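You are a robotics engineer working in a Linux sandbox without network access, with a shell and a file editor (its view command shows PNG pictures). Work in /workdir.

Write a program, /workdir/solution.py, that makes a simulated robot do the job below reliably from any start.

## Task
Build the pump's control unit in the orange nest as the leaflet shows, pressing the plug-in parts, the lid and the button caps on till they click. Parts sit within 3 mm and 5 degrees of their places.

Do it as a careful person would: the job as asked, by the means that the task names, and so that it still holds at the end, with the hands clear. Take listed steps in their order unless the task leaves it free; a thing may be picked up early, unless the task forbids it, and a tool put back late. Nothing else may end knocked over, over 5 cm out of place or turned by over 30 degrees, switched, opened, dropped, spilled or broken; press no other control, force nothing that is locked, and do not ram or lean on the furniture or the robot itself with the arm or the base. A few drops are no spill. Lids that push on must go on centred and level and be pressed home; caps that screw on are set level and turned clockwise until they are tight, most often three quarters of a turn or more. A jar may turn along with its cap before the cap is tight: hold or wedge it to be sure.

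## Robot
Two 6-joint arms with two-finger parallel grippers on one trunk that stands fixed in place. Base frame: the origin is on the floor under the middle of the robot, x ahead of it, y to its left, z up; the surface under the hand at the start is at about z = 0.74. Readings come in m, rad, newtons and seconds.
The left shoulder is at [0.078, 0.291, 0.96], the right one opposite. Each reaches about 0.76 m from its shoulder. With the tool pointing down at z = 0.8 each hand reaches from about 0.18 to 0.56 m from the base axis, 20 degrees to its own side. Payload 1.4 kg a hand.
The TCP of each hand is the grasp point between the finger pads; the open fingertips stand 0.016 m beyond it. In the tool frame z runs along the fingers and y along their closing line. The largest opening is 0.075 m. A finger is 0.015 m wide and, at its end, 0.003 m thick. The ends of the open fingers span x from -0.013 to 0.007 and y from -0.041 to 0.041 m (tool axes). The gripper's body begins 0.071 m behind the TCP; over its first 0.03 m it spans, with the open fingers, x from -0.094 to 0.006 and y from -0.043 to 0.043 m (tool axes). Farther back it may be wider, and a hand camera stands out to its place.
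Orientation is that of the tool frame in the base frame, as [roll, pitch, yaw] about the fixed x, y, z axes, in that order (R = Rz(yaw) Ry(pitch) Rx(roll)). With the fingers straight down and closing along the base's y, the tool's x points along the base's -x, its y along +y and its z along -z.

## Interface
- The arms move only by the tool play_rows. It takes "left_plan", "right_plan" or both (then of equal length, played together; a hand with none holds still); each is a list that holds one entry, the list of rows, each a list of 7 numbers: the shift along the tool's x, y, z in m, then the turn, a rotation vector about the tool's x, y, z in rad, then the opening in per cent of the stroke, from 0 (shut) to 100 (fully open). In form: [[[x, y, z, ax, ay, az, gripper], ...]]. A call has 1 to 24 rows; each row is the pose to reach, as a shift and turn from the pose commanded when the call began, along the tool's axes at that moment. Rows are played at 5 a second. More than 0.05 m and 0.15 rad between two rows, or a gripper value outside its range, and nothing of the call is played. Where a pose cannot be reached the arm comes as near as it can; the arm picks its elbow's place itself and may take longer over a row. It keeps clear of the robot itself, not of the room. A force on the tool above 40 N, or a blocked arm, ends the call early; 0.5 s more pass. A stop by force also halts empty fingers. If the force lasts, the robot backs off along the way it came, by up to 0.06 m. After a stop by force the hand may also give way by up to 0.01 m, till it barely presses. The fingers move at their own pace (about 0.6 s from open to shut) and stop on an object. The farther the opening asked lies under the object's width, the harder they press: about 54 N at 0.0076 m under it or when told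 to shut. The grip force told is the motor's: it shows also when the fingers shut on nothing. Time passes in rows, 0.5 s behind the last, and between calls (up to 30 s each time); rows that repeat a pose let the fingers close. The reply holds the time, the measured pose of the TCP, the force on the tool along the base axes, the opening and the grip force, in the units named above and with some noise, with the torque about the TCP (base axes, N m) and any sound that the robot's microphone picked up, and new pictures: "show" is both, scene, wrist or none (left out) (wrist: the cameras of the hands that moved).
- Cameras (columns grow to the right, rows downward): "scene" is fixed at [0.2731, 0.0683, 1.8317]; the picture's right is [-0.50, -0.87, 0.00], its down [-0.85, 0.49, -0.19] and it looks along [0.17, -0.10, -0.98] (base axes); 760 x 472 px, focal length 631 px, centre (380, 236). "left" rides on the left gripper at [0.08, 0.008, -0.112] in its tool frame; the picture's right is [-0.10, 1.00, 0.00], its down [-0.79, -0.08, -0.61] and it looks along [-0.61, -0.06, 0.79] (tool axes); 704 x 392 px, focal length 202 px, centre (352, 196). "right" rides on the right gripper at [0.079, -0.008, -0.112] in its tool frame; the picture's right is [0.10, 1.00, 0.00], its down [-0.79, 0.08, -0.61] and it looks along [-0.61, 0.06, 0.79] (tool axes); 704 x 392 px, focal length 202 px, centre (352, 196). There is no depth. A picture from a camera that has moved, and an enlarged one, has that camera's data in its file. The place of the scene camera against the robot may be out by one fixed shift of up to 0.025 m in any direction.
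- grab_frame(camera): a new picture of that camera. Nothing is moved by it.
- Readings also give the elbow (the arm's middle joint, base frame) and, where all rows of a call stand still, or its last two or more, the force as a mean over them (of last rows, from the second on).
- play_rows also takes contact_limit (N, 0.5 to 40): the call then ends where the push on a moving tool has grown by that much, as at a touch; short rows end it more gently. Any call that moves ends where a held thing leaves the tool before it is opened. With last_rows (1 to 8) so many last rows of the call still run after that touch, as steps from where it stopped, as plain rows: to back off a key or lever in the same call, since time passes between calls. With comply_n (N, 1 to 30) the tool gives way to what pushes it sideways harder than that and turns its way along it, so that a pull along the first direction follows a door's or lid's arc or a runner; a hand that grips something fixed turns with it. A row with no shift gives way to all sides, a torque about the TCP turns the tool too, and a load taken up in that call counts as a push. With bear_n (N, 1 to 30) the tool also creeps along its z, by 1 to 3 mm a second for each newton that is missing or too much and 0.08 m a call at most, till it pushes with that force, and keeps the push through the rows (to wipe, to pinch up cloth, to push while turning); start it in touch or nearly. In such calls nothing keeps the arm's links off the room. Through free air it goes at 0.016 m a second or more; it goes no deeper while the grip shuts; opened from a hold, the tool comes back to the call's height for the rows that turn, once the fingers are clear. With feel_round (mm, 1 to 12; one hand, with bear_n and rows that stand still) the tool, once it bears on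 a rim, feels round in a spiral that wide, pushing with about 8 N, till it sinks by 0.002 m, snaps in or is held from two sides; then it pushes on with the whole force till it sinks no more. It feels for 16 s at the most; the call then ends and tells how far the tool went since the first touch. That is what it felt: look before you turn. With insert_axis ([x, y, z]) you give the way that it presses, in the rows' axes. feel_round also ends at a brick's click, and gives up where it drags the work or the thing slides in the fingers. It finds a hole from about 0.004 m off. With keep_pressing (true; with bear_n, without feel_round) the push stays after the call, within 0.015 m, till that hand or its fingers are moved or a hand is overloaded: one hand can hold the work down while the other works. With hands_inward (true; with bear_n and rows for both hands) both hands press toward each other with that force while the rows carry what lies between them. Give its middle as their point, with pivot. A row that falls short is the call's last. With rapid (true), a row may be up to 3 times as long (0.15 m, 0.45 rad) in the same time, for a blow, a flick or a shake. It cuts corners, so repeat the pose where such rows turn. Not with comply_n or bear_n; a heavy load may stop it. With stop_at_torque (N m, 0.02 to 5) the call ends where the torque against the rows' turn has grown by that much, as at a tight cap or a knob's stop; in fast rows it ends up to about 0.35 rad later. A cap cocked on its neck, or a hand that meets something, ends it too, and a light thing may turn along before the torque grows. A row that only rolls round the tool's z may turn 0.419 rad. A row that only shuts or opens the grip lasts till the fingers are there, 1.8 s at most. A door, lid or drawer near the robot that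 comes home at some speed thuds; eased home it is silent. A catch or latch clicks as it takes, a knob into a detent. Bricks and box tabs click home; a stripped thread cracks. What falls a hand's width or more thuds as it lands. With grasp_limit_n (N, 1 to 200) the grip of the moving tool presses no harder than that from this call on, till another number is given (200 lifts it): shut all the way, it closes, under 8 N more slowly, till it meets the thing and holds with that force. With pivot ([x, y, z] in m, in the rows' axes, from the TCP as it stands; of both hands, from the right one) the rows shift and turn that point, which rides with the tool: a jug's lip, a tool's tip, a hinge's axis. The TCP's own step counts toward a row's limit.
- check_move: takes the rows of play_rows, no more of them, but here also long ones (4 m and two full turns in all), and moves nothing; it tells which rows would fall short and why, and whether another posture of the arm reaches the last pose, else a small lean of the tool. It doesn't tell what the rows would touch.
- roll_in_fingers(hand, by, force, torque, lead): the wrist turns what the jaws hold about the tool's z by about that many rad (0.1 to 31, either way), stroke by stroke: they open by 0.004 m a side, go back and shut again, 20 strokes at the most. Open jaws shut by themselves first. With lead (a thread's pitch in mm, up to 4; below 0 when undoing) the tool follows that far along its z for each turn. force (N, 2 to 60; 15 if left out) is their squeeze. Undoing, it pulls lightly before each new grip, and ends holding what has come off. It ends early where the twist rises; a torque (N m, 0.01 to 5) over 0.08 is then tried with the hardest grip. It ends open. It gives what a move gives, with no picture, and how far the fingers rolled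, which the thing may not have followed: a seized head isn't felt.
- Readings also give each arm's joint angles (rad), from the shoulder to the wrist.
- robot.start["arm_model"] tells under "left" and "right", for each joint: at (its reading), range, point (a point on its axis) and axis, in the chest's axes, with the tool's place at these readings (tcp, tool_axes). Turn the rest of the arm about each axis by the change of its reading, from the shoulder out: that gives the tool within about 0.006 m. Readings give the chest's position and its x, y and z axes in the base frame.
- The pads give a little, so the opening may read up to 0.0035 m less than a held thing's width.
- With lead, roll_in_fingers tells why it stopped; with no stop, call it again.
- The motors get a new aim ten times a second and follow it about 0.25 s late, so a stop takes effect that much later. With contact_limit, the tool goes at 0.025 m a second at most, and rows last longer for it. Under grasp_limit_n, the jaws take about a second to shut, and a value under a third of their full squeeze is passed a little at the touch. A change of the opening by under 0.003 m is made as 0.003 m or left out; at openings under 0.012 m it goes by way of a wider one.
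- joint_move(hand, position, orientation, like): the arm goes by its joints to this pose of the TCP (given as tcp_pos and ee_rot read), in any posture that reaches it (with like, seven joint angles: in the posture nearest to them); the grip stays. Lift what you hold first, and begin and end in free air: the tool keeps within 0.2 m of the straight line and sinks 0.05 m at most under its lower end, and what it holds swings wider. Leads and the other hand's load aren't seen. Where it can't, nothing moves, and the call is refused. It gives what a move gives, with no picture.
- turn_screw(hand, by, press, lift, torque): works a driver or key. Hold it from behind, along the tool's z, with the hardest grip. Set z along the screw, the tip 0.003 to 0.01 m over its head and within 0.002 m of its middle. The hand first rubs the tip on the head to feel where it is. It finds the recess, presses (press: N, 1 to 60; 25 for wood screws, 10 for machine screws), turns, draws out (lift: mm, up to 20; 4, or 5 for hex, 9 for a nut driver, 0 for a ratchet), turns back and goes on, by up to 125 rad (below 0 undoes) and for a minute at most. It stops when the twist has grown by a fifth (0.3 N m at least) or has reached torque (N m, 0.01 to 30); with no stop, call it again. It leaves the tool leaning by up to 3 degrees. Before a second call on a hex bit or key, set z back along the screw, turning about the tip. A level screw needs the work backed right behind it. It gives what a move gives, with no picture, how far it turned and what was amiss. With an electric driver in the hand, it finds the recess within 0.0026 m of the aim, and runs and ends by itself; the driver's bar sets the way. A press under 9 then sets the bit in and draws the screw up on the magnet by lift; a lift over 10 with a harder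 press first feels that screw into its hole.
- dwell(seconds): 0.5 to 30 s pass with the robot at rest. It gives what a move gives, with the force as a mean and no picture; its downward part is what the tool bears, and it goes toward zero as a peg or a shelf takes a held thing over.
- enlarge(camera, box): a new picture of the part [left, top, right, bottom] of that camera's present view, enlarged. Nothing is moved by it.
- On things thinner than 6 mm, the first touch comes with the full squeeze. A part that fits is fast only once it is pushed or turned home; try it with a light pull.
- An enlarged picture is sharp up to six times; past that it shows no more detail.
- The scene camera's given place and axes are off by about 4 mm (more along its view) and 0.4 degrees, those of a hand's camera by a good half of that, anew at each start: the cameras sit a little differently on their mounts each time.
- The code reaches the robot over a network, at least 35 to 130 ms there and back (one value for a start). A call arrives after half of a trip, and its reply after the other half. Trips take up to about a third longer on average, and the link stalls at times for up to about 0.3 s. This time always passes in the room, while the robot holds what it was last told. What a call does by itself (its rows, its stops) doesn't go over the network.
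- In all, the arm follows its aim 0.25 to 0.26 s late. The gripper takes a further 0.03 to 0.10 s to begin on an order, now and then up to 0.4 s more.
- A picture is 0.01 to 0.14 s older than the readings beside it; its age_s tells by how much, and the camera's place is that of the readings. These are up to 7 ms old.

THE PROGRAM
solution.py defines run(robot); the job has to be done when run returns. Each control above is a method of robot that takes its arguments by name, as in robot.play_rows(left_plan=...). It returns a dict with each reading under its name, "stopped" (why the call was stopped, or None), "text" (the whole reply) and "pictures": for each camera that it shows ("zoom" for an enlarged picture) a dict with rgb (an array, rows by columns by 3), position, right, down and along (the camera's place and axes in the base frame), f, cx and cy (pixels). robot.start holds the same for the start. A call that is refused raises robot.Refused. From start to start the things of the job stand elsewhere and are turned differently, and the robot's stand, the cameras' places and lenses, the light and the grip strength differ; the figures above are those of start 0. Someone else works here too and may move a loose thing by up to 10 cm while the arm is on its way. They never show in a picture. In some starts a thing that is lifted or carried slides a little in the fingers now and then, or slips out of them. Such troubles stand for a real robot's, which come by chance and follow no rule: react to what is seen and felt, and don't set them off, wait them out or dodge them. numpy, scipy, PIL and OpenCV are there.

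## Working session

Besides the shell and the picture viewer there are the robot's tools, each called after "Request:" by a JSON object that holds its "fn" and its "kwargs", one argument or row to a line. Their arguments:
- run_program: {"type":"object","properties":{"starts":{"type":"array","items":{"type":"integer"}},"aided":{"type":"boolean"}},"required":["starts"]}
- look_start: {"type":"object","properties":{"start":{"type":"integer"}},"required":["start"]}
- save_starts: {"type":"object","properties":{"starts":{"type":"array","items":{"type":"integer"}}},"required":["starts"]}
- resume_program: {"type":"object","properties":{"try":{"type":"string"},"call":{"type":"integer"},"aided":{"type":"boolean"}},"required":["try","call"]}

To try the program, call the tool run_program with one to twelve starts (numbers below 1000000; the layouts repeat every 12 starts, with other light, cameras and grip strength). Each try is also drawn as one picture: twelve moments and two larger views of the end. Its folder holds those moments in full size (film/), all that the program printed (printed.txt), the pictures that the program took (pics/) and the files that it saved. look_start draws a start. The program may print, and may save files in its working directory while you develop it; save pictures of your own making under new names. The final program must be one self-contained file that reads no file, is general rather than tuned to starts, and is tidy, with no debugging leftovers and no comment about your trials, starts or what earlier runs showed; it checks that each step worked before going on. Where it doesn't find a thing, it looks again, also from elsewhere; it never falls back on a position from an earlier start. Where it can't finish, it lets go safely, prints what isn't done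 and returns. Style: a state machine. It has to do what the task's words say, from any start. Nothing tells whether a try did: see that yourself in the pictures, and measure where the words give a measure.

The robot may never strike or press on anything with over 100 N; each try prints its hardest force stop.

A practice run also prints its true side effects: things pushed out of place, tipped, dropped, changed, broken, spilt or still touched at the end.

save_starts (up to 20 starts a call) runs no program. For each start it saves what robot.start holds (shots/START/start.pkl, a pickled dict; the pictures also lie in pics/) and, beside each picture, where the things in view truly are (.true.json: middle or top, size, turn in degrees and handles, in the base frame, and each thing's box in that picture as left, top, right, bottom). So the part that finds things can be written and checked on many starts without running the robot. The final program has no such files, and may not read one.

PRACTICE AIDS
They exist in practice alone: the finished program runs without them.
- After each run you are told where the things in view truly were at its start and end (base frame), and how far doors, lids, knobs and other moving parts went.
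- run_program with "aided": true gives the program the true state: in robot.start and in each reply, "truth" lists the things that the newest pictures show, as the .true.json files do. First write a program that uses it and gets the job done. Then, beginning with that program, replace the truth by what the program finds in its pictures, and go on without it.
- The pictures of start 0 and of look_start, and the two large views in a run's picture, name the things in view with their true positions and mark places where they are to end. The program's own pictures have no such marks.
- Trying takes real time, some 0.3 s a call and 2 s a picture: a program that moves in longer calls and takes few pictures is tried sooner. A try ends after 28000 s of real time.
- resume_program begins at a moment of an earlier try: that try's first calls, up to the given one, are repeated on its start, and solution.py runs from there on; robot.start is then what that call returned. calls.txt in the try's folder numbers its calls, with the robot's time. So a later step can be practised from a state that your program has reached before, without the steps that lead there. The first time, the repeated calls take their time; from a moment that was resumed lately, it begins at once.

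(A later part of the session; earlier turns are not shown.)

```bash
cd /workdir && cat runs/035_start106/printed.txt; ls runs/035_start106/pics | awk -F_ '{print $1"_"$2}' | grep -v json | tr '\n' ' ' | cut -c1-3000; echo; awk '{print $1,$2,$4}' runs/035_start106/calls.txt | sed -n 330,520p | tr '\n' ';'
```

```text
the case is in place
the heat sink is in place
the board is in place
the capacitor is in place and has clicked
the relay is in place and has clicked
the fuse carrier is in place
move interrupted: stopped in row 6 (right hand): the held thing left the tool; the commanded pose is now the measured one
the display is in place and has clicked
the lid is in place and has clicked
the red cap is in place and has clicked
the yellow cap is in place and has clicked
the first white cap is in place and has clicked
the second white cap is in place and has clicked
the control unit is built
000_left.png 000_right.png 000_scene.png 005_right.png 007_zoom.png 008_zoom.png 013_zoom.png 015_zoom.png 019_zoom.png 023_zoom.png 027_zoom.png 030_zoom.png 035_left.png 037_zoom.png 038_zoom.png 043_zoom.png 046_zoom.png 050_zoom.png 054_zoom.png 058_zoom.png 061_zoom.png 063_left.png 066_left.png 068_left.png 072_right.png 074_right.png 078_left.png 081_zoom.png 084_zoom.png 086_zoom.png 088_zoom.png 091_zoom.png 093_zoom.png 095_zoom.png 100_zoom.png 102_zoom.png 105_zoom.png 111_zoom.png 134_zoom.png 137_zoom.png 147_zoom.png 148_zoom.png 157_zoom.png 161_zoom.png 167_zoom.png 171_zoom.png 183_zoom.png 193_zoom.png 205_zoom.png 206_zoom.png 216_zoom.png 220_zoom.png 227_zoom.png 229_zoom.png 239_zoom.png 240_zoom.png 246_zoom.png 250_zoom.png 256_zoom.png 259_zoom.png 269_zoom.png 278_zoom.png 288_zoom.png 299_zoom.png 308_zoom.png 309_zoom.png 317_zoom.png 320_zoom.png 330_zoom.png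 332_zoom.png 343_zoom.png 353_zoom.png 363_zoom.png 364_zoom.png 369_zoom.png 380_zoom.png 382_zoom.png 394_zoom.png 403_zoom.png 412_zoom.png 413_zoom.png 420_zoom.png 430_zoom.png 432_zoom.png 443_zoom.png 444_zoom.png 445_zoom.png 454_zoom.png 460_zoom.png 465_zoom.png 471_zoom.png 474_zoom.png 480_zoom.png 494_zoom.png 497_zoom.png 502_zoom.png 515_zoom.png 521_zoom.png 535_right.png 537_zoom.png 540_zoom.png 551_zoom.png 563_zoom.png 574_zoom.png 575_zoom.png 589_zoom.png 600_zoom.png 604_zoom.png 613_zoom.png 624_zoom.png 634_zoom.png 635_zoom.png 640_zoom.png 649_zoom.png 653_zoom.png 663_zoom.png 674_zoom.png 684_zoom.png 685_zoom.png 690_zoom.png 699_zoom.png 703_zoom.png 712_zoom.png 723_zoom.png 734_left.png 736_zoom.png 739_zoom.png 748_zoom.png 749_zoom.png 754_zoom.png 763_zoom.png 769_zoom.png 782_zoom.png 793_zoom.png 803_zoom.png 804_zoom.png 812_zoom.png 821_zoom.png 826_zoom.png 837_zoom.png 850_zoom.png 859_zoom.png 860_zoom.png 874_zoom.png 883_zoom.png 

330 688.1 play_rows;331 689.7 play_rows;332 691.7 play_rows;333 693.3 play_rows;334 695.3 play_rows;335 695.4 enlarge;336 700.9 play_rows;337 700.9 enlarge;338 702.8 play_rows;339 704.8 play_rows;340 706.8 play_rows;341 708.8 play_rows;342 710.7 play_rows;343 712.3 play_rows;344 714.1 play_rows;345 716.1 play_rows;346 720.7 play_rows;347 721.5 play_rows;348 721.5 enlarge;349 723.9 play_rows;350 725.9 play_rows;351 727.9 play_rows;352 729.3 play_rows;353 730.8 play_rows;354 732.8 play_rows;355 734.6 play_rows;356 739.0 play_rows;357 739.0 enlarge;358 740.8 play_rows;359 742.8 play_rows;360 744.6 play_rows;361 746.6 play_rows;362 748.2 play_rows;363 750.0 play_rows;364 752.0 play_rows;365 755.8 play_rows;366 755.9 enlarge;367 756.7 enlarge;368 759.5 play_rows;369 761.5 play_rows;370 763.1 play_rows;371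 765.0 play_rows;372 767.0 play_rows;373 767.1 enlarge;374 770.4 play_rows;375 772.4 play_rows;376 774.9 play_rows;377 777.2 play_rows;378 780.0 play_rows;379 781.6 play_rows;380 783.7 play_rows;381 785.3 play_rows;382 787.1 play_rows;383 787.2 enlarge;384 792.6 play_rows;385 792.7 enlarge;386 794.9 play_rows;387 796.9 play_rows;388 798.8 play_rows;389 800.8 play_rows;390 802.8 play_rows;391 804.4 play_rows;392 806.2 play_rows;393 808.0 play_rows;394 809.4 play_rows;395 809.5 enlarge;396 810.3 enlarge;397 811.1 enlarge;398 814.0 play_rows;399 816.0 play_rows;400 817.8 play_rows;401 819.8 play_rows;402 821.9 play_rows;403 823.9 play_rows;404 825.9 play_rows;405 827.8 play_rows;406 827.9 enlarge;407 831.1 play_rows;408 833.1 play_rows;409 835.5 play_rows;410 837.9 play_rows;411 840.5 play_rows;412 840.5 enlarge;413 845.7 play_rows;414 847.9 play_rows;415 851.3 play_rows;416 851.4 enlarge;417 853.6 play_rows;418 855.1 play_rows;419 857.1 play_rows;420 858.5 play_rows;421 860.1 play_rows;422 860.2 enlarge;423 862.4 play_rows;424 864.4 play_rows;425 864.5 enlarge;426 867.0 play_rows;427 869.0 play_rows;428 871.0 play_rows;429 873.0 play_rows;430 874.9 play_rows;431 875.0 enlarge;432 876.6 play_rows;433 878.6 play_rows;434 880.7 play_rows;435 882.6 play_rows;436 885.6 play_rows;437 888.4 play_rows;438 890.9 play_rows;439 893.0 play_rows;440 894.4 play_rows;441 896.1 play_rows;442 897.9 play_rows;443 899.9 play_rows;444 900.0 enlarge;445 902.6 play_rows;446 904.1 play_rows;447 904.2 enlarge;448 906.3 play_rows;449 908.2 play_rows;450 910.2 play_rows;451 912.2 play_rows;452 912.3 enlarge;453 913.9 play_rows;454 915.9 play_rows;455 917.9 play_rows;456 919.9 play_rows;457 922.9 play_rows;458 925.6 play_rows;459 928.2 play_rows;460 930.1 play_rows;461 931.5 play_rows;462 933.3 play_rows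;463 935.1 play_rows;464 936.9 play_rows;465 937.0 enlarge;466 940.8 play_rows;467 944.7 play_rows;468 948.9 play_rows;469 950.3 play_rows;470 950.4 enlarge;471 952.8 play_rows;472 954.8 play_rows;473 956.8 play_rows;474 958.8 play_rows;475 960.6 play_rows;476 962.5 play_rows;477 964.5 play_rows;478 966.1 play_rows;479 967.9 play_rows;480 969.4 play_rows;481 970.8 play_rows;482 972.4 play_rows;483 975.8 play_rows;484 975.9 grab_frame;485 978.4 play_rows;486 978.5 enlarge;487 986.0 play_rows;488 989.1 play_rows;489 989.2 enlarge;490 991.3 play_rows;491 993.3 play_rows;492 995.1 play_rows;493 997.1 play_rows;494 998.7 play_rows;495 1000.5 play_rows;496 1002.5 play_rows;497 1006.7 play_rows;498 1009.5 play_rows;499 1009.5 enlarge;500 1012.1 play_rows;501 1014.1 play_rows;502 1016.1 play_rows;503 1017.5 play_rows;504 1019.0 play_rows;505 1021.0 play_rows;506 1022.8 play_rows;507 1025.2 play_rows;508 1029.4 play_rows;509 1031.2 play_rows;510 1035.2 play_rows;511 1035.3 enlarge;512 1037.2 play_rows;513 1039.2 play_rows;514 1041.2 play_rows;515 1043.2 play_rows;516 1045.2 play_rows;517 1046.8 play_rows;518 1048.6 play_rows;519 1050.6 play_rows;520 1053.8 play_rows;
```

View /workdir/runs/035_start106/film.png

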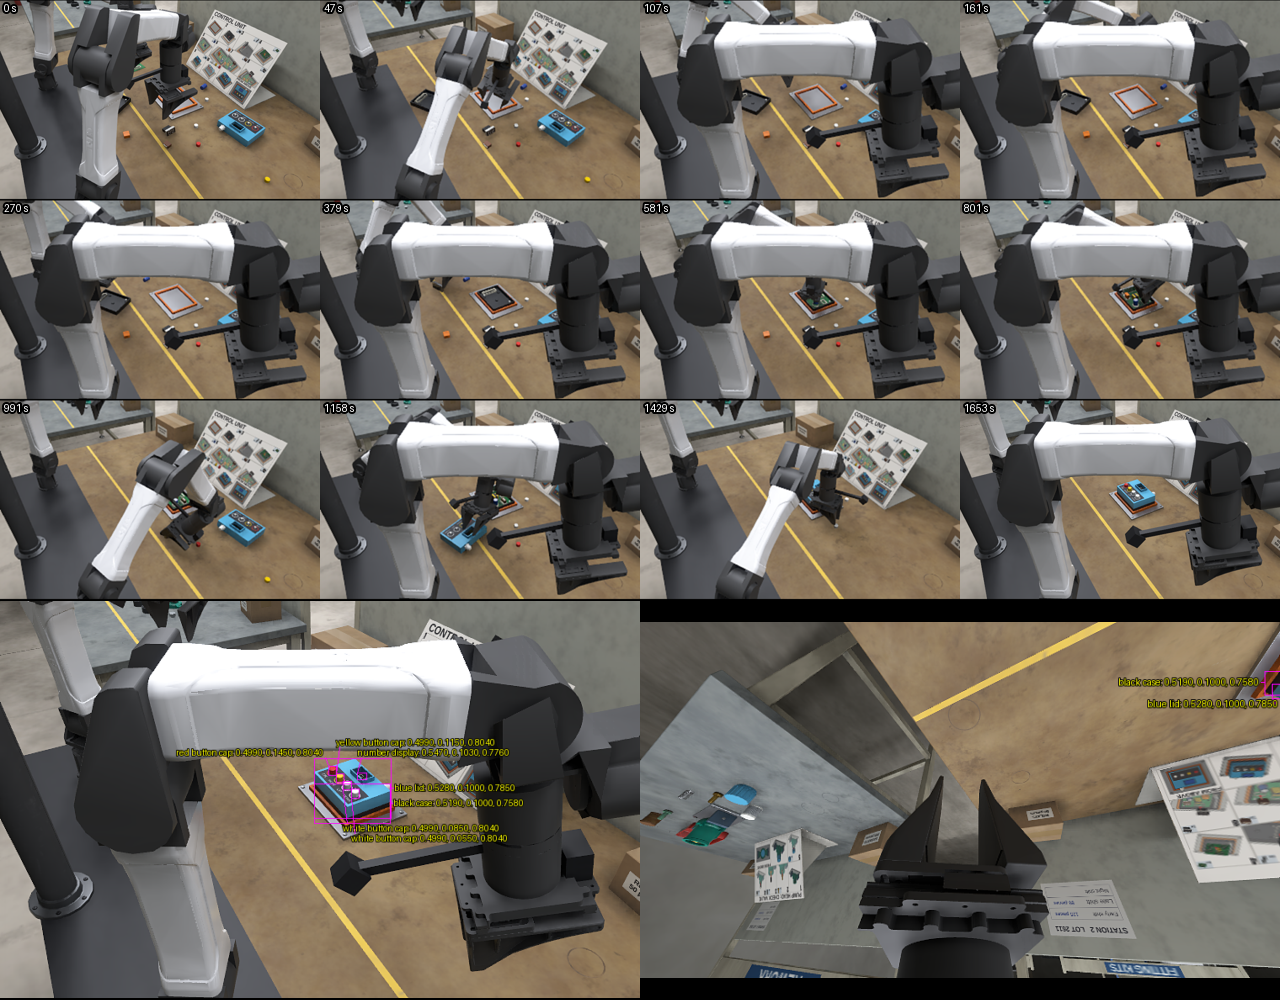

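```bash
cd /workdir && python3 - <<'E'
from PIL import Image, ImageDraw
names=['420','430','432','443','445','454','460','465','471','474','480','494','497','502','515','521']
W=400;H=300
im=Image.new('RGB',(4*W,4*H))
for i,n in enumerate(names):
    p=Image.open(f'runs/035_start106/pics/{n}_zoom.png').convert('RGB')
    p.thumbnail((W,H))
    im.paste(p,((i%4)*W,(i//4)*H))
    ImageDraw.Draw(im).text(((i%4)*W+3,(i//4)*H+3),n,fill=(255,255,0))
im.save('v/o.png')
E
```

```text
(no output)
```

View /workdir/v/o.png

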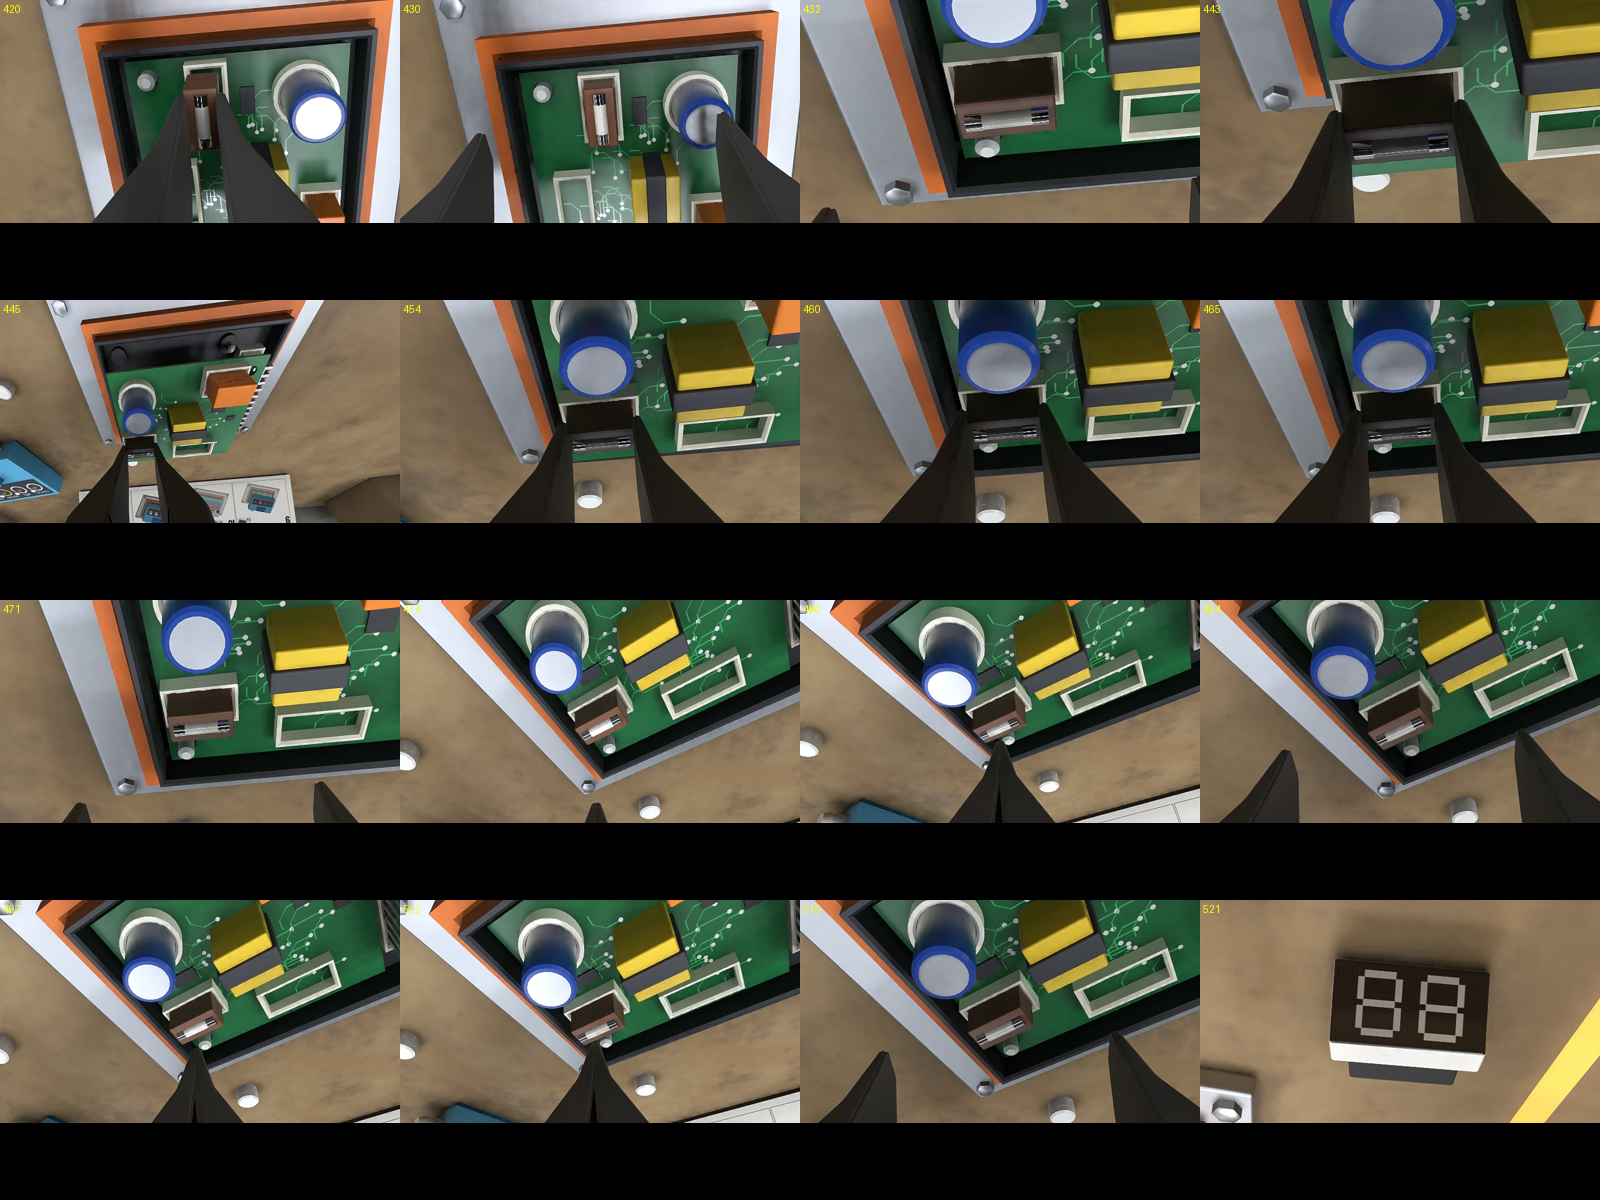

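```bash
cd /workdir && sed -n 296,503p src/7_job.py; cat runs/035_start106/pics/430_zoom.json | cut -c1-600; ls dev
```

```text
            T, score = recognise(kind, point, picture, self.around(), 0.025)
            if score < SURE + 0.1 and 'carries' in part.tries:
                askew = self.recognise_askew(point + kind.middle, picture)
                T, score = askew if askew[1] > score + 0.15 else (T, score)
            if score > SURE:
                return self.found(T, picture)
            if score < 0.25:
                break
            sights = sights[np.argsort(sights @ (point - picture.eye))[:-4]]
        part.refuted.append(point)
        if len(part.refuted) < 3:
            elsewhere = part.leads
            self.take_stock([(self.arm.frame(), self.arm.fingers())], [part])
            part.leads = elsewhere[:1] + part.leads[:1] + elsewhere[1:]
        return self.choose

    def recognise_askew(self, point, picture):
        """Recognises the part where it may lie on other things, at any slant."""
        kind = self.part.kind
        point = self.relief().under(point, picture.eye, kind)
        reach = 0.6 * kind.radius + 0.008
        return recognise(kind, point, picture, self.around(), reach, (20, 20, 10, 10, 10, 20), TILTS)

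    def search_tops(self):
        """Looks for a part that may have fallen onto the nest or a large part: its colour where that shouldn't be."""
        part, kind, grid = self.part, self.part.kind, bench_grid(2 * MM) + 0.02 * UP
        part.count('searches', 12)
        tops = [(other.kind, other.pose) for other in self.parts.values()
                if other.place is None and other.pose is not None and other.kind.large and not kind.large]
        for top, place in [(NEST, self.nest)] + (tops if 'surveys' in part.tries else []):
            near = (np.abs(apply(inv(place), grid) - top.middle) < top.hi - top.middle + 0.02 + kind.radius).all(-1)
            sights, others = unit(SLANTS - 0.6 * UP), [body for body in self.loose() if body[1] is not place]
            for _ in range(3 if part.pose is None else 0):
                if not self.view(place[:3, 3], 0.28, sights):
                    break
                wide = self.arm.frame()
                like = resemblance(kind, wide) if kind.large else strangeness(kind, wide, self.built() + self.loose())
                like *= 1 - wide.covered([self.arm.fingers()] + others)
                for _, point in [lead for lead in spot(kind, wide, like, grid, near) if lead[0] > 0.06][:3]:
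                    picture = self.arm.zoom(point[None], kind.radius + 0.025)
                    T, score = self.recognise_askew(point, picture)
                    if score > SURE:
                        return self.found(T, picture)
                sights = sights[np.argsort(sights @ (place[:3, 3] - wide.eye))[:-4]]
        return self.choose

    def found(self, T, picture):
        part = self.part
        part.pose, part.refuted, part.vetted, part.faith = self.lying(part.kind, T), [], False, 0.0
        return self.choose if self.top_known(picture) else self.look_for_top

    def top_known(self, picture):
        """Turns the part's pose end for end if its marks say so; tells whether its top is known."""
        part, kind = self.part, self.part.kind
        if not len(kind.marks):
            return True
        other = part.pose @ turned(np.eye(4), (0, math.pi, 0), kind.middle)
        news = marks_seen(kind, part.pose, picture, self.around()) - marks_seen(kind, other, picture, self.around())
        part.faith = news + part.faith * (0.6 if news < 0 else 1)
        if part.faith < 0:
            part.pose = other
        part.faith = min(abs(part.faith), 1.5)
        return part.faith > 0.6

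    def look_for_top(self):
        part, kind = self.part, self.part.kind
        middle = apply(part.pose, kind.middle)
        end = part.pose[:3, 2] * np.sign(part.pose[:3, 2] @ (middle - shoulder(self.arm.side)))
        for way in (1, -1):
            if self.view(middle, 0.21, unit(0.8 * way * end * (1, 1, 0) - UP)):
                picture = self.find_again()
                if picture is None:
                    return self.lost
                if self.top_known(picture):
                    break
        return self.choose

    def find_again(self):
        """Refines the pose of the part where it was last seen; returns the picture, or None if it isn't there."""
        part, kind = self.part, self.part.kind
        picture = self.arm.zoom(apply(part.pose, kind.corners), 0.012)
        guesses = [turned(part.pose, UP * angle * DEG, apply(part.pose, kind.middle)) for angle in (0, -6, 6, -14, 14)]
        askew = self.lying(kind, part.pose) is part.pose
        best, doubt = (0, None), (6, 6, 4, 5, 5, 10) if askew else (6, 6, 0.8, 0.5, 0.5, 10)
        for T in [part.pose] + search(alone(kind), guesses, picture, self.around(), 0.012)[:2]:
            T, share = fit_part(kind, T, picture, self.around(), doubt, 3 * MM)
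            score = share * ramp(plausibility(kind, T, picture, self.around()), 0.1, 0.35)
            best = max(best, (score, T), key=lambda found: found[0])
        if best[0] < SURE - 0.03 * min(part.tries.get('plans', 0), 4):
            return None
        part.pose = best[1]
        return picture

    def lost(self):
        """The part isn't where it should be: look for it round about."""
        part = self.part
        point = np.r_[apply(part.pose, part.kind.middle)[:2], BENCH]
        self.arm.load, self.in_hand, part.pose, part.refuted = np.zeros((0, 3)), None, None, []
        part.leads = [point]
        if self.view(point, 0.36):
            self.take_stock([(self.arm.frame(), self.arm.fingers())], [part])
            part.leads = sorted(part.leads + [point], key=lambda lead: np.linalg.norm(lead - point) > 0.13)
            if part.pose is not None:
                part.leads, part.pose = [np.r_[apply(part.pose, part.kind.middle)[:2], BENCH]] + part.leads, None
                return self.look
        return self.search_tops if np.linalg.norm(point - self.nest[:3, 3]) < 0.11 + part.kind.radius else self.choose

    # -------- states: fetching

    def plan(self):
        part = self.part
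        part.count('plans', 24)
        source = self.lying(part.kind, part.pose)
        self.step = plan_step(part.kind, source, self.seat(self.nest), self.arms, self.relief())
        if self.step is None:
            return self.fetch
        part.pose = self.step.source
        return self.pick

    def fetch(self):
        """Plans to bring the part nearer in any grip, or first a neighbour that is in the way."""
        part = self.part
        part.count('fetches', 6)
        lying = [other for other in self.parts.values() if other.place is None and other.pose is not None]
        for self.part in sorted(lying, key=lambda other: np.linalg.norm((other.pose - part.pose)[:3, 3])):
            self.step = plan_pinch(part.kind, part.pose, self.arms, self.relief((part.kind.solids, part.pose)))
            if self.step:
                part.vetted = self.part is part
                return self.pick if self.part is part else self.fetch
        return self.choose

    def pick(self):
        part, step, arm = self.part, self.step, self.step.arm
        self.use(arm)
        arm.opening = WIDEST
        arm.travel(arm.joints(step.source @ step.grip), self.level())
        picture = self.find_again()
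        if picture is None:
            return self.lost
        self.top_known(picture)
        part.pose = part.kind.nearest_alike(part.pose, step.source)
        change, goal = to_twist(inv(step.source) @ part.pose), part.pose @ step.grip
        moved = max(np.linalg.norm(change[:3]) / (6 * MM), np.linalg.norm(change[3:]) / (8 * DEG))
        if moved > 2.5 or moved > 1 and np.isinf(self.effort_at(goal[None], WIDER_TO_PICK)[0]):
            part.vetted = False
            return self.choose
        arm.opening = min(step.width + WIDER_TO_PICK, WIDEST)
        arm.go_straight(arm.joints(shifted(goal, 0.02 * UP)), 0.6)
        closing = unit(goal[:3, 1] * (1, 1, 0))
        axes = np.c_[np.cross(closing, UP), closing, UP]
        arm.settle(shifted(goal, 0.02 * UP), PAD, (3, 2.5, 5, 2, 2, 2.5), axes, 3)
        arm.go_straight(arm.joints(goal), 0.2)
        arm.settle(goal, PAD, (1.8, 2.5, 1.3, 2, 2, 2.5), axes, 6)
        before = arm.tool()
        arm.grip(0)
        if not self.holding() or step.target is not None and not -4.5 * MM < arm.width - step.width < 2 * MM:
            arm.grip(step.width + WIDER_TO_PICK)
            arm.lift(self.level())
            return self.lost
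        off = to_twist(inv(before) @ part.pose @ step.grip)
        self.in_hand = from_twist(off * (1, 0, 1, 0, 1, 0)) @ inv(step.grip)
        arm.load, self.pinched, self.aims = apply(self.in_hand, part.kind.corners), step.grip[:3, 1], list(AIMS)
        arm.go_straight(arm.raised(arm.q, 0.02), 0.25)
        return self.carry

    def effort_at(self, tools, wider, inserting=False):
        """How awkward these poses are for the working arm with the grip that it has chosen."""
        return effort(self.arm, tools, np.full(len(tools), self.step.width), wider, self.relief(), True, inserting)

    def holding(self):
        return self.arm.width > np.clip(self.step.width - 4.5 * MM, MM, 8 * MM)

    def held(self):
        return self.arm.tool() @ self.in_hand

    def see_held(self, picture, others, doubt=(2.5, 0.7, 2.5, 1, 3, 1)):
        """Measures how the part sits in the fingers, in which it may have slid or swung."""
        kind, arm = self.part.kind, self.arm
        if not self.holding():
            raise Interrupted('the fingers are empty')
        others = [arm.fingers()] + others
        axes, pad, expected = arm.tool()[:3, :3], apply(arm.tool(), PAD), self.held()
        # A small part stays flat on the pads; a large one may hang a little askew.
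        give = np.ones(6) if kind.large else np.array([1, 1, 1, 0.3, 1, 0.3])
        if not kind.large:
            expected = turned(expected, np.cross(expected[:3, :3] @ self.pinched, axes[:, 1]), pad)
        T, share = fit_part(kind, expected, picture, others, doubt * give, 3 * MM, axes)
        if share < SURE + 0.15:
            swung = [turned(expected, axes[:, 1] * angle * DEG, pad) for angle in range(-30, 31, 6)]
            sight = unit(apply(T, kind.middle) - picture.eye)
            guesses = search(alone(kind), swung, picture, others, 0.012)[:3]
            if share < SURE:
                guesses += [shifted(T, deeper * MM * sight) for deeper in (-7, 7, -14, 14)]
                guesses += [shifted(expected, -lower * MM * UP) for lower in (5, 10)]
            setting = picture, others, (6, 1, 6, 1.5, 10, 1.5) * give, (6 if kind.large else 3) * MM, axes
            fits = [fit_part(kind, guess, *setting) for guess in guesses]
            T, share = best_of([(T, share)] + [new for new in fits if new[1] > max(1.25 * share, share + 0.1, 0.35)])
        if share > (0.25 if np.linalg.norm((T - self.held())[:3] @ np.r_[kind.middle, 1]) < 3 * MM else 0.38):
            self.in_hand = inv(arm.tool()) @ T
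            arm.load = apply(self.in_hand, kind.corners)

    def carry(self):
        """Takes the part to above where it is to go, and checks how it sits in the fingers."""
        part, step, arm = self.part, self.step, self.arm
        part.count('carries', 40)
        if step.target is None:
            return self.put_aside
        arm.travel(arm.joints(step.target @ inv(self.in_hand)), self.level())
{"position": [0.5411, 0.0057, 0.952], "right": [-0.9984, 0.0206, 0.0513], "down": [0.0407, 0.9028, 0.428], "along": [-0.0375, 0.4295, -0.9023], "f": 787.2, "cx": 361.7, "cy": 328.2, "age_s": 0.037}
a.py
al.py
body.py
body2.py
body3.py
body4.py
c1.py
c10.py
c11.py
c12.py
c13.py
c14.py
c15.py
c16.py
c17.py
c18.py
c19.py
c2.py
c20.py
c21.py
c22.py
c23.py
c24.py
c25.py
c26.py
c27.py
c28.py
c3.py
c4.py
c5.py
c6.py
c7.py
c8.py
c9.py
calls.py
col.py
crop.py
crop2.py
e.py
e1.py
e2.py
e3.py
e4.py
e5.py
e6.py
e7.py
e8.py
ed10.py
ed9.py
ex1.py
ex2.py
ex3.py
ex4.py
ex5.py
ex6.py
ex7.py
ex8.py
fit.py
geo.py
harness.py
held.py
held2.py
hs.py
ins.py
kin0.py
lg.py
lib.py
lint.py
mont.py
pm.py
rect.py
seg.py
solid.py
sub.py
sum.py
t1.py
t10.py
t11.py
t12.py
t13.py
t14.py
t15.py
t16.py
t17.py
t18.py
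t19.py
t2.py
t20.py
t21.py
t22.py
t23.py
t24.py
t25.py
t26.py
t27.py
t28.py
t29.py
t3.py
t30.py
t31.py
t32.py
t33.py
t34.py
t35.py
t36.py
t4.py
t5.py
t6.py
t7.py
t8.py
t9.py
tm.py
tr.sh
```

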